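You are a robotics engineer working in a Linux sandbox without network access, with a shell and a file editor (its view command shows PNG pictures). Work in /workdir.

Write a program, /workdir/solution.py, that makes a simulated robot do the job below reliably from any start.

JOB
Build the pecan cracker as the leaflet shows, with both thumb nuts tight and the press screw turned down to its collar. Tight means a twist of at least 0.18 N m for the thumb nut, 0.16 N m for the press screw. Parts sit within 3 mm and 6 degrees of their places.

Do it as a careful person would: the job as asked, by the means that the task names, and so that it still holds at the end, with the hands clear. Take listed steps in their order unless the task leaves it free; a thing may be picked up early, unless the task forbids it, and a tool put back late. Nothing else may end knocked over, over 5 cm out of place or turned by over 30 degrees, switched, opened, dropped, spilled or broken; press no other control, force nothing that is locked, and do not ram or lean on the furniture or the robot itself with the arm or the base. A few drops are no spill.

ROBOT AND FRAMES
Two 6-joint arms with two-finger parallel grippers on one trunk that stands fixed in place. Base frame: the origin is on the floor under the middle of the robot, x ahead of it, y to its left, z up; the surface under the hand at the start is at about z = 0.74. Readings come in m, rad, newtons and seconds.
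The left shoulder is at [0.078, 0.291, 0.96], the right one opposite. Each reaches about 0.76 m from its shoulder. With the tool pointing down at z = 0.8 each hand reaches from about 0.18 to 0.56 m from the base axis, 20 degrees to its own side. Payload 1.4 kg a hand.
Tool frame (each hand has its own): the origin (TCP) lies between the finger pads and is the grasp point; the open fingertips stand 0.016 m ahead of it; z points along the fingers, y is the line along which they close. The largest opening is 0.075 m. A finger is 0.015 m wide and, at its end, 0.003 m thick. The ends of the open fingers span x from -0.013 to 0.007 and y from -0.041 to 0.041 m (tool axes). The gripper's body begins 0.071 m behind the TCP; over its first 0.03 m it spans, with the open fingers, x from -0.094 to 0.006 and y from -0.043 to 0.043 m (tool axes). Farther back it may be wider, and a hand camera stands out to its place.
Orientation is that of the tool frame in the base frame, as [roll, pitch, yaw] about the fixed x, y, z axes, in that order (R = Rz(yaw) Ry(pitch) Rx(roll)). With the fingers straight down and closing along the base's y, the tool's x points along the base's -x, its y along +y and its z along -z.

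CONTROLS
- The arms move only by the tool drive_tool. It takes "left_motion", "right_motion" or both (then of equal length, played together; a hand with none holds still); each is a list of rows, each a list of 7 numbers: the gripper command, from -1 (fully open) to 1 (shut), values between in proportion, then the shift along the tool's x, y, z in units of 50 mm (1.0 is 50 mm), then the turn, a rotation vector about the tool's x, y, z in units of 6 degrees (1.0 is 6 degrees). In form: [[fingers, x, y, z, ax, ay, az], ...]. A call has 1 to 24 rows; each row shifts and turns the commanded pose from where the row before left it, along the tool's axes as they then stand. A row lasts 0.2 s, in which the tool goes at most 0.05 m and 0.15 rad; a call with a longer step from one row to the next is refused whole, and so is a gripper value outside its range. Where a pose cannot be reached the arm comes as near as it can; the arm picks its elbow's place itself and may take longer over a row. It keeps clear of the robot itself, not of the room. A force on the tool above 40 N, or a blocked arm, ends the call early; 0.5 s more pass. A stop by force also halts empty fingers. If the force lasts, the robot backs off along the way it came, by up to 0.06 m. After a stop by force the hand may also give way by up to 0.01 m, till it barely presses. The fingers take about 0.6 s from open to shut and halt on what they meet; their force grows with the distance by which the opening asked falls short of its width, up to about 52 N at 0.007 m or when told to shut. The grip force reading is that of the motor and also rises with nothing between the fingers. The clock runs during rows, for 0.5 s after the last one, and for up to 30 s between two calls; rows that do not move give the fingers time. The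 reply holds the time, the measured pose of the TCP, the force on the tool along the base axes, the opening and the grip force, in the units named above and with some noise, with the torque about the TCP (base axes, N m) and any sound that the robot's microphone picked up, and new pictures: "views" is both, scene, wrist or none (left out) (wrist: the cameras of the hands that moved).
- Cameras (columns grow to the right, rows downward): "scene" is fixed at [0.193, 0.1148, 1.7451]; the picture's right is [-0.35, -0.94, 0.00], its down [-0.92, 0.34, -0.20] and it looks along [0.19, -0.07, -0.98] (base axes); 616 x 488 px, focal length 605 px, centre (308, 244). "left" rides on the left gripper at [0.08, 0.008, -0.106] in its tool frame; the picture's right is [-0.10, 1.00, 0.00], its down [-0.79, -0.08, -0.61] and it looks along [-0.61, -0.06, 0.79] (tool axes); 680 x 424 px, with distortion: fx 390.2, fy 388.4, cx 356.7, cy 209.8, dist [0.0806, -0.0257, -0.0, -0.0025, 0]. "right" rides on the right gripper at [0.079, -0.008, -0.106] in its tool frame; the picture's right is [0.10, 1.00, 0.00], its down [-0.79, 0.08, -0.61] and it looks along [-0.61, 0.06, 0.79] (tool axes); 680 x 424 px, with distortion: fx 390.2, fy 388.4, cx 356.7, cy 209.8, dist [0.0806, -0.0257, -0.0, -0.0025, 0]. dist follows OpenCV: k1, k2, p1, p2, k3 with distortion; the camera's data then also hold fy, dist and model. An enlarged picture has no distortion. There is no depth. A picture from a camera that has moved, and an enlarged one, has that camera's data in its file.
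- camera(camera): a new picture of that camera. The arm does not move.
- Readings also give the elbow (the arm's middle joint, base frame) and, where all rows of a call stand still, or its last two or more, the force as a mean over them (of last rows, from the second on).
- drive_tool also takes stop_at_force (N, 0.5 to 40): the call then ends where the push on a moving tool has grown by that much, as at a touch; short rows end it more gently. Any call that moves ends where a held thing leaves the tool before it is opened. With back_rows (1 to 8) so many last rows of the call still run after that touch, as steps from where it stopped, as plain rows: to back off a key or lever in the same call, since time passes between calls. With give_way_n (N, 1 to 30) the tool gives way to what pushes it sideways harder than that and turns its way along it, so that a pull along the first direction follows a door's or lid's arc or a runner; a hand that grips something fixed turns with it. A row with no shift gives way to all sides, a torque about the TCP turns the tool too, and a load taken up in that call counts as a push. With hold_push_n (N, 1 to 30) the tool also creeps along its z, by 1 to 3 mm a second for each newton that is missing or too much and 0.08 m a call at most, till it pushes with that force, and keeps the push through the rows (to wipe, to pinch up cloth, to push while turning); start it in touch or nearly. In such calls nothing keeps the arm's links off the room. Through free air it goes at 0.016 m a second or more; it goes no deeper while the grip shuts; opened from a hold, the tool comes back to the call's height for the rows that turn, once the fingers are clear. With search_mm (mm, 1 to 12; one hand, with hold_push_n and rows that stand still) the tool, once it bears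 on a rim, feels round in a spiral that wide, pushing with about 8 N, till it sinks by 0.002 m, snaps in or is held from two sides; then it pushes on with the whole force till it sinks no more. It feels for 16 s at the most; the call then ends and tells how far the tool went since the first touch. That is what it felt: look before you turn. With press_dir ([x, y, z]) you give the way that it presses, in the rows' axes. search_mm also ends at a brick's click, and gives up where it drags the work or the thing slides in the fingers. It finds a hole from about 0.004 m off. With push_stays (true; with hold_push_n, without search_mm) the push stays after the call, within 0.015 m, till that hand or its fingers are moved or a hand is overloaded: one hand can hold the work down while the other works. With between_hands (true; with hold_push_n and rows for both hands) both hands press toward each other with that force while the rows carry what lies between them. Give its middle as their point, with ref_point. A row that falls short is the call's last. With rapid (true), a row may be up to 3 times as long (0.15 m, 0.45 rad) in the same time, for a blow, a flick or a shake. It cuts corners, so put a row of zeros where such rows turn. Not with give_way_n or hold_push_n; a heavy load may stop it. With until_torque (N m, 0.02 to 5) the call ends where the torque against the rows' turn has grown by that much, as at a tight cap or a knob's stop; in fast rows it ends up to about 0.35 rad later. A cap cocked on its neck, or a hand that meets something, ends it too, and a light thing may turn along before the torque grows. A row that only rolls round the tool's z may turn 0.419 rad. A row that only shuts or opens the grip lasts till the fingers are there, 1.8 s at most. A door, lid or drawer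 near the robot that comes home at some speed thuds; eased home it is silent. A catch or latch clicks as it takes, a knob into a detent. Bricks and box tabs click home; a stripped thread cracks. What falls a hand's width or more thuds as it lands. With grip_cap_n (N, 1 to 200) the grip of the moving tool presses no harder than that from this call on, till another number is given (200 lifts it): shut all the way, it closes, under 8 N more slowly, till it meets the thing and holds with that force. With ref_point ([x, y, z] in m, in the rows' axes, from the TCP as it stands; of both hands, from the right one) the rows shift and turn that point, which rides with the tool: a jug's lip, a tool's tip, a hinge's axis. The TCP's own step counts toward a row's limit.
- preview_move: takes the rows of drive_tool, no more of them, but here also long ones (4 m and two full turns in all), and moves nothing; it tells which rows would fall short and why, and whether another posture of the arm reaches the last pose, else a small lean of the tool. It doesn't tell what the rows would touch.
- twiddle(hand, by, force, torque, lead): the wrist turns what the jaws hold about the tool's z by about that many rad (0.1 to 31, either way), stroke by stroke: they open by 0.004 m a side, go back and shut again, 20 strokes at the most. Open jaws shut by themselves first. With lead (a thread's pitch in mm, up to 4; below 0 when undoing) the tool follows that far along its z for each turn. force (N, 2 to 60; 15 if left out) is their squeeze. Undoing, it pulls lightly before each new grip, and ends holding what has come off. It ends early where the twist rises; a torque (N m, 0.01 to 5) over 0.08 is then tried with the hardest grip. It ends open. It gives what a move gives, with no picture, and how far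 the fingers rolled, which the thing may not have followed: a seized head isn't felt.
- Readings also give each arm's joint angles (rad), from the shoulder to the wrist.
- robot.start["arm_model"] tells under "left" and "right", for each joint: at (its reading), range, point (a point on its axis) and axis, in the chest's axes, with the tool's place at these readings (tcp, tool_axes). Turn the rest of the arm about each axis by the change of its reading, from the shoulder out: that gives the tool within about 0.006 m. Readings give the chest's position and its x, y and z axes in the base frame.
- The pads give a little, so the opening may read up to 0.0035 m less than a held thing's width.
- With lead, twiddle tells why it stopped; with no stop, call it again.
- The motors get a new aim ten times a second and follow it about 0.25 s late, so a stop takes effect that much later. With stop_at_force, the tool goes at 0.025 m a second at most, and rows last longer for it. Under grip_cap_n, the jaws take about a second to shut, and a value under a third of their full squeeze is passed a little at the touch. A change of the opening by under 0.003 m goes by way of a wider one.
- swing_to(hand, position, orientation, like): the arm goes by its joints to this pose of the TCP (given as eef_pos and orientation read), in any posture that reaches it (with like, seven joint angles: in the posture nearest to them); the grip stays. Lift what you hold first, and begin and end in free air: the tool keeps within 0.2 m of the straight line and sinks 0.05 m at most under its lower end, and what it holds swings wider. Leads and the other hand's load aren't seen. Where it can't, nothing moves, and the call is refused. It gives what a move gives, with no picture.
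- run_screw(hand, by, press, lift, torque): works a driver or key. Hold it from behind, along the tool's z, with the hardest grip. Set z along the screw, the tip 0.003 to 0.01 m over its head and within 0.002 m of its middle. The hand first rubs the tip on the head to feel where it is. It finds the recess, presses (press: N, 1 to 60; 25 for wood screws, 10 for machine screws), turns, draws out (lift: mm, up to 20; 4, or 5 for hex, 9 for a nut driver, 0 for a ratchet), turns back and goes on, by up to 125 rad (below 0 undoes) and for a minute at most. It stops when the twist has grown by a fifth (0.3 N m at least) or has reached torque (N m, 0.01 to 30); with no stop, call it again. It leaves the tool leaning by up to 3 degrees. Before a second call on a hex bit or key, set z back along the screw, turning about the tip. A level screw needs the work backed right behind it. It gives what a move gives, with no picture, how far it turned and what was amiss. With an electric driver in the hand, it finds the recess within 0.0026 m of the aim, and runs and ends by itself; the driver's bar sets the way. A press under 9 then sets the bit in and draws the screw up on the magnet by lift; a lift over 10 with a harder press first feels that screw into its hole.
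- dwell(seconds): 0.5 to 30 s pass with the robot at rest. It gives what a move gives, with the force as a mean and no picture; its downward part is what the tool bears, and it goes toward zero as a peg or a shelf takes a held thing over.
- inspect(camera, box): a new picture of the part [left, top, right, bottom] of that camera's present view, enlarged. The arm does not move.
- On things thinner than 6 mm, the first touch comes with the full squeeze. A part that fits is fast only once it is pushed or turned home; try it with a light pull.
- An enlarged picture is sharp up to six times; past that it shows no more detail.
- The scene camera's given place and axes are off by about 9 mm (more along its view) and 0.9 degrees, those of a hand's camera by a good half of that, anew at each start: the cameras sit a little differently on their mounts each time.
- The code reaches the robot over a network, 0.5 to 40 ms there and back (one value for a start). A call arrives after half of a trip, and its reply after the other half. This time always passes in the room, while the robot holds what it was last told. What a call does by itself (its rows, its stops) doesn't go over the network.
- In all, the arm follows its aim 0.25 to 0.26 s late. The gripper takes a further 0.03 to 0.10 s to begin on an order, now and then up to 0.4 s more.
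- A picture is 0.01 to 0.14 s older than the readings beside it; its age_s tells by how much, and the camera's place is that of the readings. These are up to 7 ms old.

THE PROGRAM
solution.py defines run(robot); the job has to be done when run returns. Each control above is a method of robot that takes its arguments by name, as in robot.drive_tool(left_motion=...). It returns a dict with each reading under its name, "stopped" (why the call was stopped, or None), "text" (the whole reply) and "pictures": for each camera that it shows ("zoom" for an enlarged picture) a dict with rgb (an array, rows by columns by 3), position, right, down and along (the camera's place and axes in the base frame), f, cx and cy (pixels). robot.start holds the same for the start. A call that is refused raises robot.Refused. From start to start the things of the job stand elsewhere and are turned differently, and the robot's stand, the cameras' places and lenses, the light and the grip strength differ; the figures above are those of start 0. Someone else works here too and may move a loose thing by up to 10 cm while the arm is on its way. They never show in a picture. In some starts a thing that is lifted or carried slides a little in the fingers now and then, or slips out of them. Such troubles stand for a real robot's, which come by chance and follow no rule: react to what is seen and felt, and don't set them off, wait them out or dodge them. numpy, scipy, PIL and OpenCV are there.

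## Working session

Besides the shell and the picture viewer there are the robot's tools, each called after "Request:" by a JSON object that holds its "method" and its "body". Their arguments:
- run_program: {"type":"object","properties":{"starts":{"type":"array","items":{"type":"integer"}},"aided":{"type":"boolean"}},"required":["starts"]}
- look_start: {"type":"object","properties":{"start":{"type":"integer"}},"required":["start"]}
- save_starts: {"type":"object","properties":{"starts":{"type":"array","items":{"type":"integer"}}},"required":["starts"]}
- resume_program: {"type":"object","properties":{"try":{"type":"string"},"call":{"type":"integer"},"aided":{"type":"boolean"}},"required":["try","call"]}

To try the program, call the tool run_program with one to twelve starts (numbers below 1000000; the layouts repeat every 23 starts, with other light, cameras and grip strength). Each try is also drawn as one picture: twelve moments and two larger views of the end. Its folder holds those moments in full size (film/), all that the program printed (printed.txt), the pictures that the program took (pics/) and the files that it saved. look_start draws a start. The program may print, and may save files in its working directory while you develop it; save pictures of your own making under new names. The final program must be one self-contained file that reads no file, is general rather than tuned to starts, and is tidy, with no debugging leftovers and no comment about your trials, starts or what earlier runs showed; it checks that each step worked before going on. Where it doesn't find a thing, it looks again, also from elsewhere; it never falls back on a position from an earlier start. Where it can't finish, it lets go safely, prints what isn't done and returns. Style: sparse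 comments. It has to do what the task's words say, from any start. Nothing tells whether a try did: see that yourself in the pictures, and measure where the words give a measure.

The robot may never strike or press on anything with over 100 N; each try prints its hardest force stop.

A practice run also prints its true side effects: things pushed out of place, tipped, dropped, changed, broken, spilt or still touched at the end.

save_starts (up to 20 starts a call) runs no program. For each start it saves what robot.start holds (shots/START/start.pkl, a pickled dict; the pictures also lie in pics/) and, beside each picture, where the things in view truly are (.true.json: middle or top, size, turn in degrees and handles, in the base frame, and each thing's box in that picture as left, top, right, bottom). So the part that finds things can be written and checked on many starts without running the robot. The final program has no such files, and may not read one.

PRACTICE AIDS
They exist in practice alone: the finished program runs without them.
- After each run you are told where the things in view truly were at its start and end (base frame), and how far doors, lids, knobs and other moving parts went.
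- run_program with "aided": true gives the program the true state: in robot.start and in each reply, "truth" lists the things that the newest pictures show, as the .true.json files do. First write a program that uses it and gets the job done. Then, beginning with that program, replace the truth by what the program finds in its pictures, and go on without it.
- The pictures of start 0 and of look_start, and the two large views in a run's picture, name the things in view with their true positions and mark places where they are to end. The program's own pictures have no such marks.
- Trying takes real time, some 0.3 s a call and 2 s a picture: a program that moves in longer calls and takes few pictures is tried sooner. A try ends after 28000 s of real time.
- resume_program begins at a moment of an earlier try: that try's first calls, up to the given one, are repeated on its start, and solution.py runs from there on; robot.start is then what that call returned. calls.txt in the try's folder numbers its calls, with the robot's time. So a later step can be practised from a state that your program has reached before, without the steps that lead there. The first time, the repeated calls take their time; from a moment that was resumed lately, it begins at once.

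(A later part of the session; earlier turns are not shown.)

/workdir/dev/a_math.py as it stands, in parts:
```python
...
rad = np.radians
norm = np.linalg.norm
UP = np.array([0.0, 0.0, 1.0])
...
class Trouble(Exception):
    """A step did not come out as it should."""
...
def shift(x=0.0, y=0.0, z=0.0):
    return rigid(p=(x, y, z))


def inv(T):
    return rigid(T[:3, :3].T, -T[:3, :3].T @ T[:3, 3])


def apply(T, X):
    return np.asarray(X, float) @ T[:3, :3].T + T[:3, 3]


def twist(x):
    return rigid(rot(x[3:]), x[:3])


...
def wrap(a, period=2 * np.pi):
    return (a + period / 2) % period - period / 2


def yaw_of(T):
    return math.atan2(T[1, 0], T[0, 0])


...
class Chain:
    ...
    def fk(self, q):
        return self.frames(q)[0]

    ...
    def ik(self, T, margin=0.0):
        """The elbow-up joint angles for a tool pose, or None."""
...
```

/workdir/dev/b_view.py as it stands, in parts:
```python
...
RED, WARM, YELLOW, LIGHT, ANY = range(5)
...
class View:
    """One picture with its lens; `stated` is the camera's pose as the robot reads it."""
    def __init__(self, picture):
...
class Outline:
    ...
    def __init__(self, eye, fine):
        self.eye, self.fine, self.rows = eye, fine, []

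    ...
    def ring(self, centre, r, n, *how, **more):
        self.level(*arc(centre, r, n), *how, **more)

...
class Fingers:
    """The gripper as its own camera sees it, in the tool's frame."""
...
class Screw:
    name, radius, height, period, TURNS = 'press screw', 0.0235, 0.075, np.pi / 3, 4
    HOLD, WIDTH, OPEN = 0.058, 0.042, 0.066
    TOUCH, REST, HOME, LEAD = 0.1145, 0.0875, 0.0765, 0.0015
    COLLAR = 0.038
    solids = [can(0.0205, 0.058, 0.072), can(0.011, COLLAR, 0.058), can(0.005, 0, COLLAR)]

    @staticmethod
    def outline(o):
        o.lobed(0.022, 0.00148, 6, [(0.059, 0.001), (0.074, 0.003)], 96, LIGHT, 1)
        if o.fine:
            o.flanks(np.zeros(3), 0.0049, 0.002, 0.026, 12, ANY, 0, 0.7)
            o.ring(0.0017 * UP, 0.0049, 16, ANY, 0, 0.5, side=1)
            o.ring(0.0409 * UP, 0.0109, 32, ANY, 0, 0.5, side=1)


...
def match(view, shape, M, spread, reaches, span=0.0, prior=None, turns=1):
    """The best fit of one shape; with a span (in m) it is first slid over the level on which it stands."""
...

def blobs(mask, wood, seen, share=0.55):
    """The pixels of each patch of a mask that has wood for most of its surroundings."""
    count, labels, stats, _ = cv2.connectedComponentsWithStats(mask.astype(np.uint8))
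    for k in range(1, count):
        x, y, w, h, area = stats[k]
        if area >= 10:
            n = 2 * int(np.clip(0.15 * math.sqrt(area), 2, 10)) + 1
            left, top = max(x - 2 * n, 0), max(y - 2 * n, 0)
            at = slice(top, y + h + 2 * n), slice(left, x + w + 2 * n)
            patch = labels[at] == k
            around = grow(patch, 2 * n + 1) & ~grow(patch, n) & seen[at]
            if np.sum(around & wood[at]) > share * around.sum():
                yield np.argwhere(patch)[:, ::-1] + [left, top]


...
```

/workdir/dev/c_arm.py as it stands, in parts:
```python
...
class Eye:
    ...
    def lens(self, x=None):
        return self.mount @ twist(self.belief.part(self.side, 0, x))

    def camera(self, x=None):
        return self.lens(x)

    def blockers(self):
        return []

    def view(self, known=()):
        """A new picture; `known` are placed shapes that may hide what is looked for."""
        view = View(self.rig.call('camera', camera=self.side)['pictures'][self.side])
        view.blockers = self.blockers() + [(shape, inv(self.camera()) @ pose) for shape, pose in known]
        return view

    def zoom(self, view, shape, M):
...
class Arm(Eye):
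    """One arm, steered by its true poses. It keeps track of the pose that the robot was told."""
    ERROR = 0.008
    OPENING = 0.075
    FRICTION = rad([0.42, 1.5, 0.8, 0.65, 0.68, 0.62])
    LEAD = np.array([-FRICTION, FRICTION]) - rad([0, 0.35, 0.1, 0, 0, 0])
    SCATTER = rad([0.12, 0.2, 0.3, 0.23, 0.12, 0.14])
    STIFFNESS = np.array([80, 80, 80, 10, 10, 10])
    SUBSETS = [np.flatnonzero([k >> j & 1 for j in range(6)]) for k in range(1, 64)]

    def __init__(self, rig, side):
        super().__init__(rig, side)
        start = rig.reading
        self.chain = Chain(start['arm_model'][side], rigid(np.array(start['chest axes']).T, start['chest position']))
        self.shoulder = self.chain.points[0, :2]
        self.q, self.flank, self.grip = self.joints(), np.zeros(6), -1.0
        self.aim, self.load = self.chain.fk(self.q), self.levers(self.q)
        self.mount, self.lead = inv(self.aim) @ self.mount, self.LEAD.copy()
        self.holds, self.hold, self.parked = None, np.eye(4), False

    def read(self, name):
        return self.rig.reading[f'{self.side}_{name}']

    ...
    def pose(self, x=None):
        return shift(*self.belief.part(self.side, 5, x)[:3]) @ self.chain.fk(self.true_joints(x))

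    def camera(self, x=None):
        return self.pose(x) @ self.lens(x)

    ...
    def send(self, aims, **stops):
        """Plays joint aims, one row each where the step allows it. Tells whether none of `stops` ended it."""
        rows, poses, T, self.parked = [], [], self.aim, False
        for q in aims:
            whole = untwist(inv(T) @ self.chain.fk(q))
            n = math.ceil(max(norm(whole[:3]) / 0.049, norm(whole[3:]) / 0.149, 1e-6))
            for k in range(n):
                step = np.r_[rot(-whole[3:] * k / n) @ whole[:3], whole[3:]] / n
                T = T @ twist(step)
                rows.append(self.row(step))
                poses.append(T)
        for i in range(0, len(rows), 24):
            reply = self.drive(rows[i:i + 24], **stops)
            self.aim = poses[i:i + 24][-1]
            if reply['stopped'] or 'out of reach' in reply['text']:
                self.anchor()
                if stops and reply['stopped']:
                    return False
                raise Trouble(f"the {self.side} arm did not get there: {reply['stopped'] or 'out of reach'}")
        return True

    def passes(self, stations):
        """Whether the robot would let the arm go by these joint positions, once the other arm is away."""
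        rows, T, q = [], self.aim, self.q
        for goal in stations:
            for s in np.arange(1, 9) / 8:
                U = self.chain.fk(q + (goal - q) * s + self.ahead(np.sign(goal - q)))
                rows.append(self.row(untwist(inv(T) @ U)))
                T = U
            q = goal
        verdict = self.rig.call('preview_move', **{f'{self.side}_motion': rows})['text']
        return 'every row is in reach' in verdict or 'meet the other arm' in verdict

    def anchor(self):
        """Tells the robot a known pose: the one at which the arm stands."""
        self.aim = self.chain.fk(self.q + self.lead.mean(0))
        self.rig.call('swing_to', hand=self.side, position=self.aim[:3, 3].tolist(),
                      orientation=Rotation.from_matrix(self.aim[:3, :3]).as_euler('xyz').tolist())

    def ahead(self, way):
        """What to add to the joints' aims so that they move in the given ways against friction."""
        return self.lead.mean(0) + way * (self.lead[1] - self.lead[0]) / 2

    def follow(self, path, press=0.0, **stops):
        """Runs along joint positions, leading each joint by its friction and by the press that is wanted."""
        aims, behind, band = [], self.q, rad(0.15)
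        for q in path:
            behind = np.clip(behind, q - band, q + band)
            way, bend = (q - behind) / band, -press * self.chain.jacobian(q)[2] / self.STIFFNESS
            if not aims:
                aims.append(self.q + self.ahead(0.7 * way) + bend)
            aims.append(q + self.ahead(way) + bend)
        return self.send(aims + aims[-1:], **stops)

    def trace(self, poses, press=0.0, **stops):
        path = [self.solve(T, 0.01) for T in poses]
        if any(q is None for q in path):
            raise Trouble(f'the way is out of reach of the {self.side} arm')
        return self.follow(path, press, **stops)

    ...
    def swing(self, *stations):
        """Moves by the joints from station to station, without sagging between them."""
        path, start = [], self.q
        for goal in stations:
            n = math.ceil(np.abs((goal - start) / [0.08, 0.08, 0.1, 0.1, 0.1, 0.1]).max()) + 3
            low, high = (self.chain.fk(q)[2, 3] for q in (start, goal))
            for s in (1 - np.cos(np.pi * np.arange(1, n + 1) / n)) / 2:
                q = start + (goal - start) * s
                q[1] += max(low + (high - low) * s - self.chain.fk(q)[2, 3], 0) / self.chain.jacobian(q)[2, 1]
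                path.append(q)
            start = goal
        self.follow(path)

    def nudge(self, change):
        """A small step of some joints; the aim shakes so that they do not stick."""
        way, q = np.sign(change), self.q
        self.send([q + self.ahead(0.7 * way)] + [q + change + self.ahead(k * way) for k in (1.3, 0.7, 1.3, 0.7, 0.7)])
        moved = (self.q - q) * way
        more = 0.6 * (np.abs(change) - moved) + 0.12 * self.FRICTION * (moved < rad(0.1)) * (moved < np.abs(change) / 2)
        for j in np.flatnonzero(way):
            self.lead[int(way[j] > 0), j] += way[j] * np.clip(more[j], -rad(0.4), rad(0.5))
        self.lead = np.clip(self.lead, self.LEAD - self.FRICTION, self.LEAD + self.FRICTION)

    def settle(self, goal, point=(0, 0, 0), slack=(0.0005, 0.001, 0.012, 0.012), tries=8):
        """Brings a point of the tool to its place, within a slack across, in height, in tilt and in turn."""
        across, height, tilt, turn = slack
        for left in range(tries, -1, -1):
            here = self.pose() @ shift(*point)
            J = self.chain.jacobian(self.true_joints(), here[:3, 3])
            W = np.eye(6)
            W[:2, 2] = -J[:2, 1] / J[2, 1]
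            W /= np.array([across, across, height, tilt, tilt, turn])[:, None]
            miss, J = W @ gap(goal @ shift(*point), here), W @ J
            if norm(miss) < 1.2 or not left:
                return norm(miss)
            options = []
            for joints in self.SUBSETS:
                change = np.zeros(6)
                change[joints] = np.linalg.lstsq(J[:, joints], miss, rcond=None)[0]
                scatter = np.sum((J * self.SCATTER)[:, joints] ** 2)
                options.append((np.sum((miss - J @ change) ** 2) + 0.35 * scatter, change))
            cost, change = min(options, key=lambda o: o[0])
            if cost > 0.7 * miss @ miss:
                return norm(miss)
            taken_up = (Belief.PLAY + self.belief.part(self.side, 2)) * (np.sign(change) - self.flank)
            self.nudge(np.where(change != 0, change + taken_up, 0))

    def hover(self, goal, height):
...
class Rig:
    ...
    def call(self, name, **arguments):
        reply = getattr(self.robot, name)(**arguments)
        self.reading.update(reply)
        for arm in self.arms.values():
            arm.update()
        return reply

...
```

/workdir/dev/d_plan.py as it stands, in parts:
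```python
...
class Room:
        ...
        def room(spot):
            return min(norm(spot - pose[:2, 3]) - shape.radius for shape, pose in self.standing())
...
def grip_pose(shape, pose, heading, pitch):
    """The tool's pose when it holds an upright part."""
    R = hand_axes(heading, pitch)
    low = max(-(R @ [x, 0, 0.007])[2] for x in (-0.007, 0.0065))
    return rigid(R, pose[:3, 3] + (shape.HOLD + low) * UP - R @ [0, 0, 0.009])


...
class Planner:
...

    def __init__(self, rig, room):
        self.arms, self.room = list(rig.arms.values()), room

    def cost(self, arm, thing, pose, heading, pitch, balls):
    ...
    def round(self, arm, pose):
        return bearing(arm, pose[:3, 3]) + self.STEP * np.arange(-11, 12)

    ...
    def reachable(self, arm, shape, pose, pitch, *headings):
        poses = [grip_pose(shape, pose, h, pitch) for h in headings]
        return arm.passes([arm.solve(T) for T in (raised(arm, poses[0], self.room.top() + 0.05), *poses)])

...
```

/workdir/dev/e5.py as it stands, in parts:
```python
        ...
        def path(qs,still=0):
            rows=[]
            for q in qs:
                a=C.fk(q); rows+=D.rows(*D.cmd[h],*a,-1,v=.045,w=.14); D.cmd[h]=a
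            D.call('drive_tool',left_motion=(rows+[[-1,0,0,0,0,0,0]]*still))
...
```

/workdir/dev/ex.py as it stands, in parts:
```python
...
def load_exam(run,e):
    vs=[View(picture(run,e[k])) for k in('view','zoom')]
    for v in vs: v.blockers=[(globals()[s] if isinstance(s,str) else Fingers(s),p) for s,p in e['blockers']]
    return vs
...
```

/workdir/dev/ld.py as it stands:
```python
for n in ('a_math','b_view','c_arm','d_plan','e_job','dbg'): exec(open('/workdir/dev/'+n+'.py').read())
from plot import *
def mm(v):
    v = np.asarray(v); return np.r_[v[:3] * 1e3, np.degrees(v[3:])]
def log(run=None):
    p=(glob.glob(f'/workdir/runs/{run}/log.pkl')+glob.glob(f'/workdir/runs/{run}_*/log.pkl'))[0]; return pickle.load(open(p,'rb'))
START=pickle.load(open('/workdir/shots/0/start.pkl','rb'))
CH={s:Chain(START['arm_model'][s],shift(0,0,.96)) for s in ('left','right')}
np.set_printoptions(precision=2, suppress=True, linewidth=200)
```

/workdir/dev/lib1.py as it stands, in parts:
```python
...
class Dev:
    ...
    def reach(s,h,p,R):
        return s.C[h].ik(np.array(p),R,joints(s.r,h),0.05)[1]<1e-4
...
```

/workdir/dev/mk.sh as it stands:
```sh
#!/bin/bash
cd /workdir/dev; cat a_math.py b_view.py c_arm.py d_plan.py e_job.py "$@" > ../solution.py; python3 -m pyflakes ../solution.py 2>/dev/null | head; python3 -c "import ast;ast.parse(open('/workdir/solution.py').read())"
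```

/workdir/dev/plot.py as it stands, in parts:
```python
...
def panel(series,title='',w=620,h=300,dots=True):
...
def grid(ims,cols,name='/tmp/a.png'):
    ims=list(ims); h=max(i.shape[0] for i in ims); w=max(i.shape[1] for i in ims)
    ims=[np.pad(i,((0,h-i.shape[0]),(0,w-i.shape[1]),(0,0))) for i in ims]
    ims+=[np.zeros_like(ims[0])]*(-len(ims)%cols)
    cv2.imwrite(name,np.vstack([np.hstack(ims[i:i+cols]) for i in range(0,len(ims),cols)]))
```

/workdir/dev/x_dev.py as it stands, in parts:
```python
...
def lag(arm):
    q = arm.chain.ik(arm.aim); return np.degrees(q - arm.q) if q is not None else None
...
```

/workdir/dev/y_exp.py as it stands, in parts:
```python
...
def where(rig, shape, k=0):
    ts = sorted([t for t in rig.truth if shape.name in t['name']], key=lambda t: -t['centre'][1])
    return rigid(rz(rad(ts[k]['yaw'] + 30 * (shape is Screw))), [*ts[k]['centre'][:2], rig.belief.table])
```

```bash
cd /workdir/dev; python3 - <<'E'
s=open('b_view.py').read()
s=s.replace("[(0.059, 0.001), (0.074, 0.003)]","[(0.0577, 0.0012), (0.0741, 0.0039)]").replace("0.022, 0.00148, 6","0.022, 0.00147, 6")
s=s.replace("""            o.ring(0.0409 * UP, 0.0109, 32, ANY, 0, 0.5, side=1)
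""","""            for z in (Screw.COLLAR, 0.0402):
                o.ring(z * UP, 0.0108, 32, ANY, 0, 0.5, side=1)
""")
s=s.replace("TOUCH, REST, HOME, LEAD = 0.1145, 0.0875, 0.0765, 0.0015\n    COLLAR = 0.038","TOUCH, REST, HOME, LEAD = 0.1155, 0.089, 0.0795, 0.0015\n    COLLAR = 0.036")
s=s.replace('''def blobs(''','''def refine(zoom, rough, spread):
    """The best close fit, given a rough one for each shape. A middling one is tried again from beside it."""
    best = None
    for x, y in ((0, 0), (0, 1), (0, -1), (1, 0), (-1, 0)):
        for shape, fit in rough:
            fit = match(zoom, shape, shift(0.003 * x, 0.003 * y) @ fit.M, spread, (12, 8, 5, 3, 3), 0, fit.prior, shape.TURNS)
            if best is None or fit.score > best[1].score:
                best = shape, fit
        if not 0.25 < best[1].score < 0.75:
            break
    return best


def blobs(''')
open('b_view.py','w').write(s)
E
cat > t37.py <<'E'
exec(open('/workdir/dev/ex.py').read().split("if __name__")[0])
for run in sys.argv[1:]:
  for e in log(run)['exam']:
    n=len(e['shapes']); old=max(e['score'][n:])
    if not .25<old<.8: continue
    if e['shapes']==['Screw'] and run=='024_start2' and e['zoom']>1500 and e['zoom']%3: continue
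    v,z=load_exam(run,e); shapes=[globals()[s] for s in e['shapes']]; t0=time.time()
    rough=[(s,match(v,s,inv(e['cam'])@e['guess'],e['spread'],(8,6,4,3,2),e['span'])) for s in shapes]
    s,f=refine(z,rough,e['spread']); T=e['cam']@f.M; t=e['truth']
    print(run[-1],e['zoom'],e['side'],e['shapes'],'%.2f -> %s %.2f/%d'%(old,s.__name__,f.score,f.seen),t['name'],(apply(T,s.height/2*UP)-t['centre'])*1e3,'yaw %.1f'%np.degrees(wrap(yaw_of(T)-rad(t['yaw']+30*(s is Screw)),s.period or 1e-9)),'%.1fs'%(time.time()-t0))
E
python3 t37.py 024_start3 024_start7 2>&1 | cut -c1-150 | awk 'NR<=75'
```

```text
3 10 scene ['Cup', 'Nut'] 0.77 -> Nut 0.77/206 thumb nut [-11.62  -4.86  -1.77] yaw 0.9 0.5s
3 11 scene ['Cup', 'Nut'] 0.75 -> Nut 0.76/211 thumb nut [-12.59  -0.54  -0.14] yaw 1.5 0.5s
3 46 left ['Screw'] 0.70 -> Screw 0.94/158 press screw [2.22 3.58 4.82] yaw -0.6 0.4s
3 79 scene ['Cup', 'Nut'] 0.43 -> Cup 0.90/120 anvil cup [ 5.82 -3.62 -5.14] yaw -0.0 1.2s
3 89 right ['Cup', 'Nut'] 0.47 -> Cup 0.98/120 anvil cup [ 4.05  0.98 -0.7 ] yaw -0.0 1.1s
3 90 right ['Cup', 'Nut'] 0.46 -> Cup 0.99/120 anvil cup [ 4.06  0.99 -0.65] yaw -0.0 1.0s
3 94 scene ['Cup', 'Nut'] 0.44 -> Cup 0.89/120 anvil cup [ 5.8  -3.61 -5.05] yaw -0.0 1.2s
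3 104 right ['Cup', 'Nut'] 0.43 -> Cup 0.99/120 anvil cup [ 3.82  0.76 -1.66] yaw -0.0 0.9s
3 105 right ['Cup', 'Nut'] 0.46 -> Cup 0.98/120 anvil cup [ 3.8   0.89 -1.58] yaw 0.0 1.0s
3 109 scene ['Cup', 'Nut'] 0.42 -> Cup 0.89/120 anvil cup [ 5.8  -3.62 -5.07] yaw -0.0 1.0s
3 119 right ['Cup', 'Nut'] 0.46 -> Cup 1.00/120 anvil cup [ 3.57  0.51 -1.42] yaw -0.0 0.7s
3 124 right ['Cup', 'Nut'] 0.47 -> Cup 0.99/120 anvil cup [ 4.61  0.53 -1.41] yaw -0.0 0.8s
3 129 right ['Cup', 'Nut'] 0.47 -> Cup 0.97/120 anvil cup [ 4.69  1.04 -0.63] yaw 0.0 1.0s
3 130 right ['Cup', 'Nut'] 0.48 -> Cup 0.99/120 anvil cup [ 4.73  0.93 -0.51] yaw 0.0 0.8s
3 136 scene ['Cup', 'Nut'] 0.43 -> Cup 0.89/120 anvil cup [ 5.81 -3.61 -5.09] yaw 0.0 1.1s
3 147 right ['Cup', 'Nut'] 0.48 -> Cup 0.99/120 anvil cup [ 3.9   1.27 -0.13] yaw -0.0 0.8s
3 148 right ['Cup', 'Nut'] 0.44 -> Cup 1.00/120 anvil cup [ 3.82  1.4  -0.13] yaw -0.0 0.7s
3 153 scene ['Cup', 'Nut'] 0.43 -> Cup 0.90/120 anvil cup [ 5.8  -3.61 -5.07] yaw -0.0 0.9s
3 163 right ['Cup', 'Nut'] 0.45 -> Cup 1.00/120 anvil cup [ 4.29  0.75 -0.78] yaw 0.0 0.9s
3 164 right ['Cup', 'Nut'] 0.46 -> Cup 0.99/120 anvil cup [ 4.33  0.8  -0.85] yaw 0.0 0.9s
3 169 scene ['Cup', 'Nut'] 0.37 -> Cup 0.90/120 anvil cup [ 5.81 -3.62 -5.15] yaw 0.0 1.0s
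3 179 right ['Cup', 'Nut'] 0.46 -> Cup 0.98/120 anvil cup [ 3.83  1.32 -0.74] yaw 0.0 0.9s
3 223 right ['Cup'] 0.78 -> Cup 0.78/120 anvil cup [ 5.96 -3.36 -1.99] yaw 0.0 0.1s
7 12 scene ['Cup', 'Nut'] 0.60 -> Nut 0.67/220 thumb nut [ 4.29 10.2  -0.13] yaw 1.7 1.6s
7 23 left ['Cup', 'Nut'] 0.75 -> Nut 0.75/207 thumb nut [-10.05   7.19   2.07] yaw 2.0 2.0s
7 27 left ['Screw'] 0.70 -> Screw 0.92/147 press screw [-13.94   9.53   5.97] yaw 0.1 0.4s
7 30 left ['Bridge'] 0.53 -> Bridge 0.54/113 cracker bridge [ 2.71  9.7  -1.57] yaw -0.6 0.5s
7 94 left ['Cup'] 0.39 -> Cup 0.39/94 anvil cup [-2.85  6.15 -0.47] yaw 0.0 0.3s
7 95 left ['Cup'] 0.45 -> Cup 0.46/94 anvil cup [-3.14  6.39  0.76] yaw -0.0 0.3s
7 196 left ['Screw'] 0.74 -> Screw 0.97/147 press screw [-0.91 10.14  4.2 ] yaw 1.3 0.4s
7 1380 left ['Screw'] 0.73 -> Screw 0.95/146 press screw [-1.13 10.11  2.49] yaw 1.5 0.6s
7 1383 left ['Screw'] 0.51 -> Screw 0.93/150 press screw [-0.98 10.15  3.21] yaw 1.4 0.4s
7 1396 left ['Screw'] 0.78 -> Screw 0.94/148 press screw [-1.14 10.24  4.36] yaw 1.5 0.4s
7 1403 left ['Screw'] 0.72 -> Screw 0.91/151 press screw [-1.1  10.08  3.4 ] yaw 1.5 0.6s
7 1406 left ['Screw'] 0.54 -> Screw 0.93/151 press screw [-1.12 10.11  3.28] yaw 1.5 0.3s
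7 1427 left ['Screw'] 0.74 -> Screw 0.92/151 press screw [-1.55  9.77  2.7 ] yaw 1.4 0.4s
7 1430 left ['Screw'] 0.55 -> Screw 0.93/151 press screw [-1.53  9.86  3.11] yaw 1.4 0.3s
7 1443 left ['Screw'] 0.42 -> Screw 0.50/150 press screw [-5.54  4.06  7.51] yaw -1.2 1.0s
7 1444 left ['Screw'] 0.72 -> Screw 0.95/148 press screw [-3.75  7.68  3.16] yaw -4.1 0.3s
7 1455 left ['Screw'] 0.75 -> Screw 0.97/147 press screw [-4.05  7.73  2.89] yaw -2.6 0.2s
```

```bash
cd /workdir/runs; grep -h "REACH" 024_start*/trace.txt | cut -c1-330 | head -12; grep -h "SOUND" 024_start*/trace.txt | cut -c1-200 | head; grep -h STOPPED 024_start*/trace.txt | grep -v "torque grew" | cut -c1-200 | head; python3 - <<'E'
import re,glob,numpy as np
for f in sorted(glob.glob('/workdir/runs/024_start*/trace.txt')):
    L=open(f).read().split('\n'); Tz=[]; 
    for l in L:
        m=re.search(r'trace (\d+) True .* T \[(.*)\] w',l)
        if m and int(m[1])>12: Tz.append(float(m[2].split(',')[2]))
    print(f,len(Tz),np.percentile(Tz,[0,10,50,90,100]) if Tz else '', sum('trace' in l and 'False' in l for l in L))
E
```

```text
 185      REACH drive_tool ["left hand out of reach, approached as far as the arm can: row 2 (row 2: the arm would meet the robot's body; short by 0.006 m and 0.017 rad)"]
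 144    STOPPED drive_tool stopped in row 4 (left hand): it sank and bears again, or is held from two sides; the commanded pose is now the measured one
 273    STOPPED drive_tool stopped in row 4 (left hand): it sank and bears again, or is held from two sides; the commanded pose is now the measured one
 132     STOPPED drive_tool stopped in row 8 (left hand): the held thing left the tool; the commanded pose is now the measured one
 184    STOPPED drive_tool stopped in row 4 (left hand): it sank and bears again, or is held from two sides; the commanded pose is now the measured one
/workdir/runs/024_start0/trace.txt 0  0
/workdir/runs/024_start2/trace.txt 18 [0.06  0.067 0.1   0.14  0.22 ] 51
/workdir/runs/024_start3/trace.txt 13 [0.05  0.062 0.09  0.108 0.13 ] 40
/workdir/runs/024_start7/trace.txt 15 [0.05  0.064 0.1   0.12  0.13 ] 35
```

```bash
cd /workdir/runs; awk '$1>=320 && $1<=1050' 024_start3/trace.txt | grep -E "trace|exam" | cut -c1-190 | awk 'NR%4==0' | head -40;  awk '$1>=930 && $1<=1050' 024_start3/trace.txt | grep -E "trace|pull" | cut -c1-190
```

```text
 361   trace 23 False [-60.45  -2.38 134.04] h29 lag [-0.05 -0.69 -0.11 -0.18  0.04 -1.41] F [0.0, -0.4, -1.5] T [0.09, -0.01, 0.07] w 26.7/30.8
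 419   trace 23 False [-61.35  -1.83 134.73] h9 lag [-0.07 -0.7  -0.11 -0.13 -0.13 -1.33] F [0.5, -0.7, -3.0] T [0.19, 0.01, 0.11] w 26.5/31.2
 477   trace 23 True [-59.72   2.38 139.09] h-133 lag [ 0.05  1.59 -0.67  0.47 -0.33 -1.27] F [-3.9, 2.9, 1.5] T [0.18, 0.07, 0.1] w 26.5/31.1
 513   trace 23 False [-60.95  -1.73 132.76] h24 lag [-0.01 -0.4  -0.08 -0.19 -0.01 -1.42] F [1.1, -1.7, 0.0] T [0.16, 0.03, 0.08] w 26.5/31.7
 567    exam left Nut:0.87/205 Nut:0.89/206 OK [342.84  29.59 851.65] d [-0.29 -0.07 -0.35 -0.33  1.61  0.8 ] | thumb nut err [ 6.08 -4.36 -0.85] tilt 0 yaw 1.5
 607   trace 22 False [-60.27  -1.72 131.34] h35 lag [ 0.02 -0.32 -0.08 -0.2   0.07 -1.4 ] F [-0.8, 0.6, -1.1] T [0.12, 0.05, 0.08] w 26.7/31.6
 662   trace 23 True [-60.36   1.91 131.6 ] h-134 lag [ 0.2   1.29 -1.38  1.21 -0.37 -0.81] F [-4.4, 3.2, -0.1] T [0.15, 0.14, 0.09] w 26.9/31.1
 699   trace 23 True [-60.21   2.59 130.93] h-133 lag [ 0.05  1.09 -1.    0.86 -0.14 -0.77] F [-5.2, 4.2, -0.2] T [0.19, 0.05, 0.06] w 27.1/31.1
 737    exam left Nut:0.86/207 Nut:0.90/207 OK [342.59  29.66 848.63] d [-0.4   0.1  -0.11  0.56  1.53 15.85] | thumb nut err [ 5.83 -4.39 -0.87] tilt 0 yaw 2.0
 797   trace 22 False [-60.54  -2.58 129.85] h36 lag [ 0.   -0.3  -0.11 -0.02  0.15 -0.79] F [1.1, -1.9, 0.8] T [0.13, 0.16, 0.03] w 26.9/26.0
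 831    exam left Nut:0.84/206 Nut:0.93/207 OK [342.5   29.54 848.07] d [-0.55  0.    0.28  0.12  0.69 -0.34] | thumb nut err [ 5.6  -4.47 -0.43] tilt 0 yaw 1.4
 887   trace 22 False [-60.98  -1.91 128.13] h14 lag [-0.04 -0.16 -0.15  0.02  0.09 -0.61] F [-1.9, 0.9, 0.3] T [0.07, 0.0, 0.02] w 27.0/31.8
 940    exam left Nut:0.85/207 Nut:0.93/207 OK [342.91  29.54 847.03] d [-0.16  0.02 -0.17  0.05  0.4  14.96] | thumb nut err [ 5.97 -4.46 -0.47] tilt 0 yaw 1.3
 975    exam left Nut:0.85/207 Nut:0.94/207 OK [342.8   29.4  846.99] d [-0.26 -0.11  0.12 -0.38  0.81 -0.52] | thumb nut err [ 5.92 -4.54 -0.51] tilt 0 yaw 1.6
1021   trace 23 False [-60.48  -2.13 128.61] h37 lag [-0.05 -0.06 -0.11 -0.06  0.15 -0.9 ] F [-0.4, 0.6, -0.9] T [0.11, 0.07, 0.11] w 26.6/31.2
 936   pull False idle 0.09 [0.09, 0.08, 0.08, 0.07, 0.09, 0.08]
 944   trace 22 False [-60.38  -2.43 127.34] h31 lag [-0.05 -0.2  -0.13 -0.2   0.07 -1.66] F [-0.8, -0.1, -2.2] T [-0.05, -0.13, 0.06] w 27.1/31.7
 965   pull False idle 0.08 [0.11, 0.14, 0.11, 0.09, 0.1, 0.15]
 971   trace 22 False [-60.45  -2.   127.72] h37 lag [-0.05 -0.22 -0.1  -0.16  0.14 -1.39] F [-1.1, -0.5, -1.0] T [0.16, 0.03, 0.08] w 26.5/30.8
 993   pull False idle 0.09 [0.11, 0.11, 0.09, 0.08, 0.09, 0.08]
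1002   trace 23 True [-60.19   2.03 127.76] h-134 lag [ 0.03  1.35 -1.35  1.23 -0.2  -0.65] F [-5.4, 2.6, -0.3] T [0.02, -0.02, 0.1] w 26.7/31.3
1021   trace 23 False [-60.48  -2.13 128.61] h37 lag [-0.05 -0.06 -0.11 -0.06  0.15 -0.9 ] F [-0.4, 0.6, -0.9] T [0.11, 0.07, 0.11] w 26.6/31.2
1043   pull True idle 0.10 [0.3, 0.34, 0.35, 0.37, 0.38, 0.41]
```

```bash
cd /workdir/dev; cat > t38.py <<'E'
exec(open('/workdir/dev/ld.py').read())
import sys
# lag (aim - q) at the end of free moves, by direction of last motion, against posture
rows=[]
for run in ('024_start0','024_start2','024_start3','024_start7'):
    L=log(run)['log']
    for i in range(1,len(L)):
        e=L[i]
        if e['name']!='drive_tool' or e['r'].get('stopped'): continue
        side='left' if 'left_motion' in e['kw'] else 'right'
        m=np.array(e['kw'][side+'_motion']); a=e['arms'][side]; b=L[i-1]['arms'][side]
        if len(m)<5 or np.abs(m[:,1:]).max()<1e-6: continue
        if m[0,0]>.99 and norm(a['pose'][:2,3]-e['x'][72:74])<.08 and a['pose'][2,3]<.91: continue
        qa=CH[side].ik(a['aim'])
        if qa is None: continue
        T=a['aim'].copy()
        for r in m[::-1][:3]: T=T@inv(twist(np.r_[r[1:4]*.05,r[4:]*rad(6)]))
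        qb=CH[side].ik(T)
        if qb is None: continue
        rows.append((run,i+1,side,a['q'],np.degrees(qa-a['q']),np.degrees(qa-qb),np.degrees(a['q']-b['q']),len(m),a['pose']))
pickle.dump(rows,open('/tmp/lag.pkl','wb'))
for r in rows:
    if r[0]=='024_start3' and (1649<r[1]<1666 or 62<r[1]<73 or 283<r[1]<296): print(r[1],r[7],'q',np.degrees(r[3]).round(),'lag',r[4],'moved',r[6])
import matplotlib
E
python3 t38.py 2>&1 | cut -c1-220; cat plot.py | head -30
```

```text
67 12 q [65. 49. 53. 83. 85. 33.] lag [  5.9  -14.4   25.12 -16.75   5.1  -35.43] moved [ -5.74  15.13 -24.52  15.82  -4.44  34.78]
69 6 q [65. 57. 69. 60. 85. 33.] lag [-0.22 -1.53 -1.26  4.15 -0.75  0.54] moved [-0.09  2.61  2.27 -5.04 -0.01  0.11]
70 6 q [65. 57. 69. 59. 85. 33.] lag [-0.75  0.93  0.74 -0.01 -0.77  0.64] moved [ 0.14  0.42  0.   -0.71  0.12 -0.45]
71 6 q [65. 57. 69. 59. 85. 32.] lag [-0.17  0.7  -0.2  -0.36  0.02  0.17] moved [ 0.01  0.36 -0.    0.09 -0.13 -0.87]
288 6 q [61. 42. 66. 81. 86. 36.] lag [-1.12 -2.13 -0.2   1.47 -0.58 -0.63] moved [ 1.    0.51 -0.88 -0.59  0.92  1.06]
289 12 q [61. 49. 79. 61. 85. 36.] lag [  0.34  -5.42 -14.25  19.27   0.87   0.82] moved [  0.1    7.01  12.85 -19.76  -0.23   0.13]
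290 7 q [61. 52. 80. 56. 86. 36.] lag [ 0.19 -2.11 -0.67  4.2  -0.53  0.58] moved [-0.15  3.47  1.18 -4.85  0.11  0.04]
291 6 q [61. 53. 80. 56. 85. 36.] lag [-0.11  0.68  0.88  0.05  0.46 -0.05] moved [ 0.    0.54 -0.02 -0.71 -0.18  0.07]
292 6 q [61. 53. 80. 56. 85. 37.] lag [ 0.03  0.54 -0.05 -0.29 -0.43 -0.35] moved [-0.05  0.37 -0.04  0.22  0.1   0.44]
293 6 q [61. 54. 80. 56. 85. 36.] lag [ 0.05  0.59 -0.15  0.6   0.23  1.16] moved [-0.02  0.21  0.08 -0.   -0.16 -0.83]
295 8 q [61. 50. 79. 60. 85. 36.] lag [-0.18  4.55  0.61 -3.71 -0.42 -0.36] moved [ 0.21 -3.88 -0.77  3.9   0.12  0.02]
1650 20 q [ 34. -12. 132.  60.  90.   2.] lag [  1.89  45.83 -59.89   9.19 -13.57 -80.63] moved [ -1.68 -47.77  59.15  -8.69  13.43  80.88]
1658 15 q [ 29. -16. 134.  58.  96.  57.] lag [  6.06   6.47  -2.48   0.69  -5.35 -54.3 ] moved [-5.54 -5.91  2.32 -1.16  6.02 54.85]
1659 7 q [ 29.  -9. 144.  42.  95.  57.] lag [-0.69 -7.9  -9.48 14.93  0.75  0.64] moved [  0.24   7.32  10.14 -15.45  -0.15   0.15]
1660 6 q [ 29.  -4. 148.  33.  95.  57.] lag [ 0.31 -4.54 -3.69  8.38  0.25  0.3 ] moved [-0.41  5.4   4.36 -9.46 -0.05  0.01]
1661 6 q [ 29.  -4. 148.  31.  96.  57.] lag [-0.4   0.67  0.58  0.83  0.56 -0.42] moved [ 0.12 -0.05 -0.01 -1.85  0.24  0.02]
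1665 10 q [ 29. -17. 133.  58.  96.  57.] lag [  0.13  12.68  15.13 -26.78  -0.01   0.21] moved [ -0.07 -12.96 -14.89  26.66   0.02  -0.18]
Traceback (most recent call last):
  File "/workdir/dev/t38.py", line 24, in <module>
    import matplotlib
ModuleNotFoundError: No module named 'matplotlib'
import numpy as np, cv2
COL=[(200,0,0),(0,150,0),(0,0,220),(0,160,200),(160,0,160),(90,90,90),(200,160,0)]
def panel(series,title='',w=620,h=300,dots=True):
    im=np.full((h,w,3),255,np.uint8); xs=np.concatenate([s[0] for s in series]); ys=np.concatenate([s[1] for s in series])
    x0,x1,y0,y1=xs.min(),xs.max()+1e-9,ys.min(),ys.max()+1e-9
    f=lambda x,y:np.c_[45+(np.asarray(x)-x0)/(x1-x0)*(w-55),h-20-(np.asarray(y)-y0)/(y1-y0)*(h-40)].astype(int)
    def ticks(a,b):
        s=10**np.floor(np.log10((b-a)/3)); s*=5 if (b-a)/s>20 else 2 if (b-a)/s>10 else 1
        return np.arange(np.ceil(a/s),np.floor(b/s)+1)*s
    for y in ticks(y0,y1):
        p=f([x0,x1],[y,y]); cv2.line(im,tuple(p[0]),tuple(p[1]),(220,220,220)); cv2.putText(im,'%.4g'%y,(2,p[0,1]+4),0,.38,(0,0,0))
    for x in ticks(x0,x1):
        p=f([x,x],[y0,y1]); cv2.line(im,tuple(p[0]),tuple(p[1]),(220,220,220)); cv2.putText(im,'%.4g'%x,(p[0,0]-8,h-4),0,.38,(0,0,0))
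    for k,s in enumerate(series):
        p=f(s[0],s[1])
        if len(s)<3: cv2.polylines(im,[p],False,COL[k%7],1,cv2.LINE_AA)
        if dots:
            for a in p: cv2.circle(im,tuple(a),2,COL[k%7],-1)
    cv2.putText(im,title,(50,14),0,.5,(0,0,0)); return im
def grid(ims,cols,name='/tmp/a.png'):
    ims=list(ims); h=max(i.shape[0] for i in ims); w=max(i.shape[1] for i in ims)
    ims=[np.pad(i,((0,h-i.shape[0]),(0,w-i.shape[1]),(0,0))) for i in ims]
    ims+=[np.zeros_like(ims[0])]*(-len(ims)%cols)
    cv2.imwrite(name,np.vstack([np.hstack(ims[i:i+cols]) for i in range(0,len(ims),cols)]))
```

```bash
cd /workdir/dev; cat > t38.py <<'E'
exec(open('/workdir/dev/ld.py').read())
import sys
rows=[]
for run in ('024_start0','024_start2','024_start3','024_start7'):
    L=log(run)['log']
    for i in range(1,len(L)-1):
        e=L[i]
        if e['name']!='drive_tool' or e['r'].get('stopped') or L[i+1]['name']=='swing_to': continue
        side='left' if 'left_motion' in e['kw'] else 'right'
        m=np.array(e['kw'][side+'_motion']); a=e['arms'][side]; b=L[i-1]['arms'][side]; aim=L[i+1]['arms'][side]['aim']
        if len(m)<5 or np.abs(m[:,1:]).max()<1e-6 or len(m)==24: continue
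        if m[0,0]>.99 and norm(a['pose'][:2,3]-e['x'][72:74])<.08 and a['pose'][2,3]<.91: continue
        qa=CH[side].ik(aim)
        if qa is None: continue
        T=aim.copy()
        for r in m[::-1][:3]: T=T@inv(twist(np.r_[r[1:4]*.05,r[4:]*rad(6)]))
        qb=CH[side].ik(T)
        if qb is None: continue
        rows.append((run,i+1,side,a['q'],np.degrees(qa-a['q']),np.degrees(qa-qb),np.degrees(a['q']-b['q']),len(m),a['pose']))
for r in rows:
    if r[0]=='024_start3' and (1649<r[1]<1666 or 62<r[1]<73 or 283<r[1]<296): print(r[1],r[7],'q',np.degrees(r[3]).round(),'lag',r[4],'moved',r[6])
ims=[]
for j in range(6):
    ser=[]
    for run in ('024_start0','024_start2','024_start3','024_start7'):
      for side in ('left','right'):
        rr=[r for r in rows if r[0]==run and r[2]==side and abs(r[6][j])>2 and r[5][j]*np.sign(r[6][j])>.1]
        if rr: ser.append((np.array([np.sign(r[6][j])*norm(r[8][:2,3]-CH[side].points[0,:2]) for r in rr]),np.array([np.clip(r[4][j],-3,3) for r in rr]),0))
    ims.append(panel(ser,'joint %d lag vs signed reach'%j))
grid(ims,2)
E
python3 t38.py 2>&1 | cut -c1-220
```

```text
67 12 q [65. 49. 53. 83. 85. 33.] lag [-0.4   1.66 -1.56  0.76 -0.82  0.94] moved [ -5.74  15.13 -24.52  15.82  -4.44  34.78]
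68 11 q [65. 54. 67. 65. 85. 33.] lag [-0.31  1.09  1.01 -0.89 -0.76  0.65] moved [  0.29   4.91  13.64 -18.58  -0.02   0.29]
69 6 q [65. 57. 69. 60. 85. 33.] lag [-0.61  1.34  0.74 -0.72 -0.65  0.19] moved [-0.09  2.61  2.27 -5.04 -0.01  0.11]
70 6 q [65. 57. 69. 59. 85. 33.] lag [-0.15  1.06 -0.2  -0.27 -0.11 -0.7 ] moved [ 0.14  0.42  0.   -0.71  0.12 -0.45]
71 6 q [65. 57. 69. 59. 85. 32.] lag [-0.03  0.85 -0.19  0.   -0.54 -0.34] moved [ 0.01  0.36 -0.    0.09 -0.13 -0.87]
288 6 q [61. 42. 66. 81. 86. 36.] lag [ 0.44  1.59 -1.4  -0.49  0.64  0.94] moved [ 1.    0.51 -0.88 -0.59  0.92  1.06]
289 12 q [61. 49. 79. 61. 85. 36.] lag [ 0.04  1.36  0.51 -0.65 -0.41  0.62] moved [  0.1    7.01  12.85 -19.76  -0.23   0.13]
290 7 q [61. 52. 80. 56. 86. 36.] lag [-0.11  1.22  0.86 -0.65  0.28  0.01] moved [-0.15  3.47  1.18 -4.85  0.11  0.04]
291 6 q [61. 53. 80. 56. 85. 36.] lag [-0.02  0.91 -0.09 -0.07 -0.33  0.1 ] moved [ 0.    0.54 -0.02 -0.71 -0.18  0.07]
292 6 q [61. 53. 80. 56. 85. 37.] lag [ 0.03  0.8  -0.07  0.6   0.07  0.32] moved [-0.05  0.37 -0.04  0.22  0.1   0.44]
293 6 q [61. 54. 80. 56. 85. 36.] lag [-0.    0.69 -0.19  0.21 -0.35 -0.38] moved [-0.02  0.21  0.08 -0.   -0.16 -0.83]
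295 8 q [61. 50. 79. 60. 85. 36.] lag [-0.   -1.94 -1.48  1.36  0.24  0.36] moved [ 0.21 -3.88 -0.77  3.9   0.12  0.02]
1650 20 q [ 34. -12. 132.  60.  90.   2.] lag [-0.28 -0.76  0.93 -0.69  0.76  0.84] moved [ -1.68 -47.77  59.15  -8.69  13.43  80.88]
1658 15 q [ 29. -16. 134.  58.  96.  57.] lag [-0.46 -0.58  0.66 -0.51  0.59  0.8 ] moved [-5.54 -5.91  2.32 -1.16  6.02 54.85]
1659 7 q [ 29.  -9. 144.  42.  95.  57.] lag [-0.1   0.86  0.67 -1.08  0.2   0.31] moved [  0.24   7.32  10.14 -15.45  -0.15   0.15]
1660 6 q [ 29.  -4. 148.  33.  95.  57.] lag [-0.28  0.63  0.57 -1.02  0.8  -0.4 ] moved [-0.41  5.4   4.36 -9.46 -0.05  0.01]
1661 6 q [ 29.  -4. 148.  31.  96.  57.] lag [ 0.07 -0.23  0.24 -0.56  0.38  0.01] moved [ 0.12 -0.05 -0.01 -1.85  0.24  0.02]
1665 10 q [ 29. -17. 133.  58.  96.  57.] lag [-0.15 -0.65 -1.08  0.81 -0.07 -0.09] moved [ -0.07 -12.96 -14.89  26.66   0.02  -0.18]
```

View /tmp/a.png

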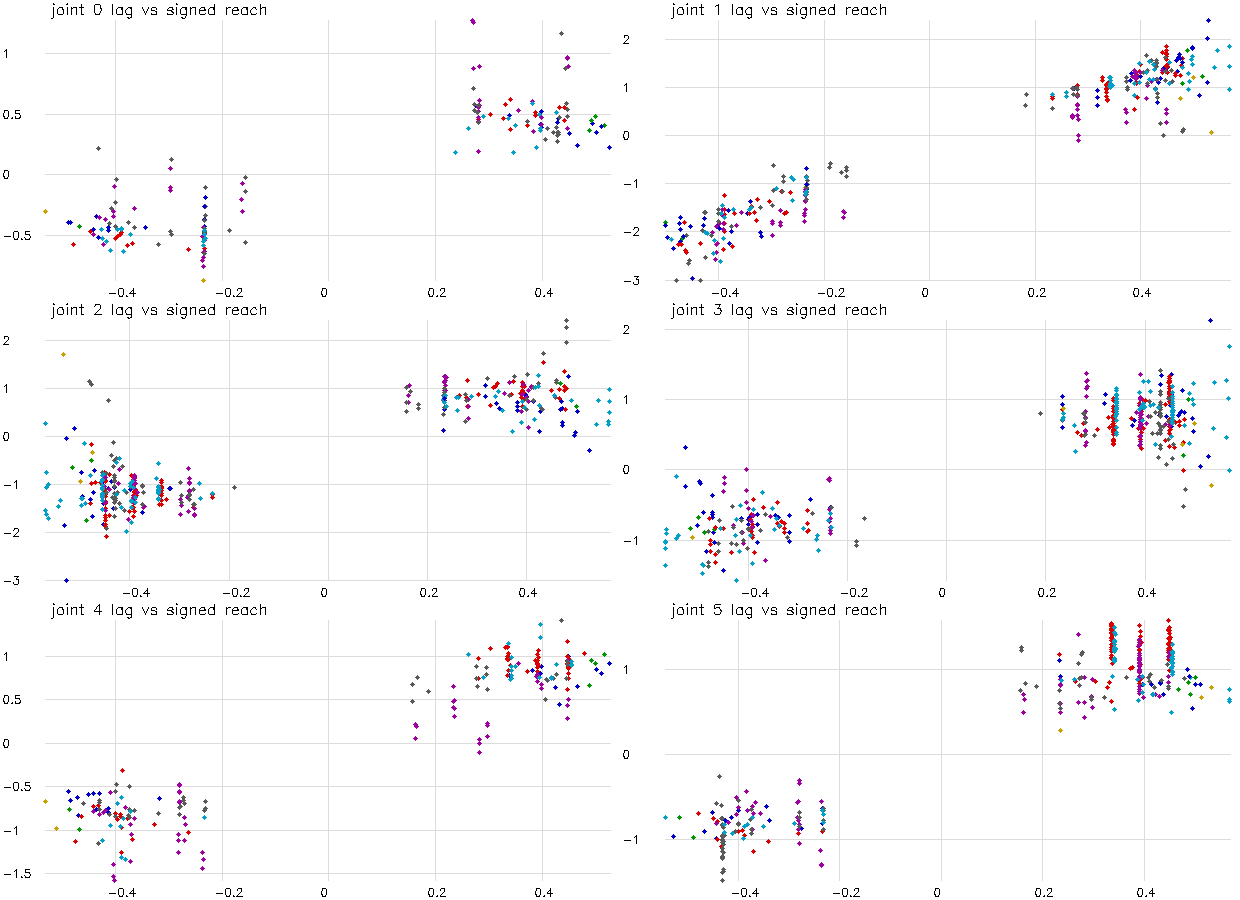

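```bash
cd /workdir/dev; mkdir -p v1; cp a_math.py b_view_v1.py c_arm.py d_plan.py e_job.py x_dev.py v1/; python3 - <<'E'
s=open('c_arm.py').read()
def rep(a,b):
    global s
    assert s.count(a)==1,(s.count(a),a); s=s.replace(a,b)
rep('''    def blockers(self):
        return []

    def view(self, known=()):
        """A new picture; `known` are placed shapes that may hide what is looked for."""
        view = View(self.rig.call('camera', camera=self.side)['pictures'][self.side])
        view.blockers = self.blockers() + [(shape, inv(self.camera()) @ pose) for shape, pose in known]
        return view
''','''    def carried(self):
        return []

    def blockers(self, known):
        """What may hide things from this camera, in its frame; `known` are shapes placed in the room."""
        back = inv(self.camera())
        return [(shape, back @ pose) for shape, pose in [*known, *self.carried()]]

    def view(self, known=()):
        view = View(self.rig.call('camera', camera=self.side)['pictures'][self.side])
        view.blockers = self.blockers(known)
        return view
''')
rep('''    def blockers(self):
        back = inv(self.lens())
        return [(Fingers(self.width), back)] + ([(self.holds, back @ self.hold)] if self.holds else [])
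''','''    def carried(self):
        return [(Fingers(self.width), self.pose())] + [(self.holds, self.pose() @ self.hold)] * bool(self.holds)
''')
rep('''    FRICTION = rad([0.42, 1.5, 0.8, 0.65, 0.68, 0.62])
    LEAD = np.array([-FRICTION, FRICTION]) - rad([0, 0.35, 0.1, 0, 0, 0])
''','''    FRICTION = rad([0.45, 1.55, 0.95, 0.8, 0.8, 0.8])
    LAG = np.array([-FRICTION, FRICTION]) - rad([0, 0.3, 0.13, 0, 0, 0])
''')
rep('''        self.mount, self.lead = inv(self.aim) @ self.mount, self.LEAD.copy()
''','''        self.mount, self.lag, self.shove = inv(self.aim) @ self.mount, self.LAG.copy(), np.full((2, 6), 0.85)
''')
rep('''        """Plays joint aims, one row each where the step allows it. Tells whether none of `stops` ended it."""''','''        """Plays joint aims, one row each where the step allows it. Tells whether they were played to the end."""''')
rep('''                if stops and reply['stopped']:
                    return False
                raise Trouble(f"the {self.side} arm did not get there: {reply['stopped'] or 'out of reach'}")
''','''                if reply['stopped'] and not (stops and 'torque' in reply['stopped']):
                    raise Trouble(f"the {self.side} arm was {reply['stopped']}")
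                return False
''')
rep('''        """Whether the robot would let the arm go by these joint positions, once the other arm is away."""''','''        """Whether the robot would let the arm go by these joint positions."""''')
rep('''                U = self.chain.fk(q + (goal - q) * s + self.ahead(np.sign(goal - q)))
''','''                U = self.chain.fk(self.ahead(q + (goal - q) * s, np.sign(goal - q)))
''')
rep('''        verdict = self.rig.call('preview_move', **{f'{self.side}_motion': rows})['text']
        return 'every row is in reach' in verdict or 'meet the other arm' in verdict
''','''        return 'every row is in reach' in self.rig.call('preview_move', **{f'{self.side}_motion': rows})['text']
''')
rep("self.chain.fk(self.q + self.lead.mean(0))","self.chain.fk(self.ahead(self.q, 0))")
rep('''    def ahead(self, way):
        """What to add to the joints' aims so that they move in the given ways against friction."""
        return self.lead.mean(0) + way * (self.lead[1] - self.lead[0]) / 2
''','''    def strain(self, q):
        """The joints' friction relative to the usual; the shoulder's grows with the arm's reach."""
        return np.r_[1, norm(self.chain.fk(q)[:2, 3] - self.shoulder) / 0.4, 1, 1, 1, 1]

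    def ahead(self, q, way):
        """The aims at which the joints reach q against friction, when they move in the given ways."""
        return q + self.strain(q) * (self.lag.mean(0) + way * (self.lag[1] - self.lag[0]) / 2)
''')
rep('''                aims.append(self.q + self.ahead(0.7 * way) + bend)
            aims.append(q + self.ahead(way) + bend)
''','''                aims.append(self.ahead(self.q, 0.6 * way) + bend)
            aims.append(self.ahead(q, way) + bend)
''')
rep('''                path.append(q)
            start = goal
        self.follow(path)
''','''                path.append(q)
            start, leg = goal, goal - start
        if self.follow(path):
            short = np.clip((start - self.q) / self.strain(start), -rad(0.5), rad(0.5))
            for j in np.flatnonzero(np.abs(leg) > rad(4)):
                self.lag[int(leg[j] > 0), j] += 0.2 * short[j]
''')
old=s[s.index("    def nudge("):s.index("    def settle(")]
rep(old,'''    def nudge(self, change):
        """A small step of some joints; the aim shakes so that they do not stick."""
        way, q = np.sign(change), self.q
        which = (way > 0).astype(int), np.arange(6)
        push = way * self.shove[which]
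        if not self.send([self.ahead(q, 0.7 * push)] + [self.ahead(q + change, k * push) for k in (1.3, 0.7, 1.3, 0.7, 0.7)]):
            return False
        moved = (self.q - q) * way
        more = 0.6 * (np.abs(change) - moved) / self.FRICTION + 0.1 * (moved < np.minimum(rad(0.1), np.abs(change) / 2))
        self.shove[which] = np.clip(self.shove[which] + np.clip(more, -0.3, 0.4), 0.4, 1.7)
        return True

''')
rep('''        across, height, tilt, turn = slack
''','''        across, height, tilt, turn = slack
        self.shove += 0.2 * (0.85 - self.shove)
''')
rep('''            self.nudge(np.where(change != 0, change + taken_up, 0))
''','''            if not self.nudge(np.where(change != 0, change + taken_up, 0)):
                return norm(miss)
''')
open('c_arm.py','w').write(s)

s=open('d_plan.py').read()
rep('''    def __init__(self, rig, room):
        self.arms, self.room = list(rig.arms.values()), room
''','''    def __init__(self, scout):
        self.scout, self.arms, self.room = scout, scout.arms, scout.room
''')
rep('''        poses = [grip_pose(shape, pose, h, pitch) for h in headings]
''','''        self.scout.make_way(arm)
        poses = [grip_pose(shape, pose, h, pitch) for h in headings]
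''')
open('d_plan.py','w').write(s)
s=open('b_view.py').read()
rep("HOLD, WIDTH, OPEN = 0.058, 0.042, 0.066","HOLD, WIDTH, OPEN = 0.058, 0.045, 0.072")
open('b_view.py','w').write(s)
E
grep -n "lead" c_arm.py d_plan.py
```

```text
c_arm.py:240:        """Runs along joint positions, leading each joint by its friction and by the press that is wanted."""
```

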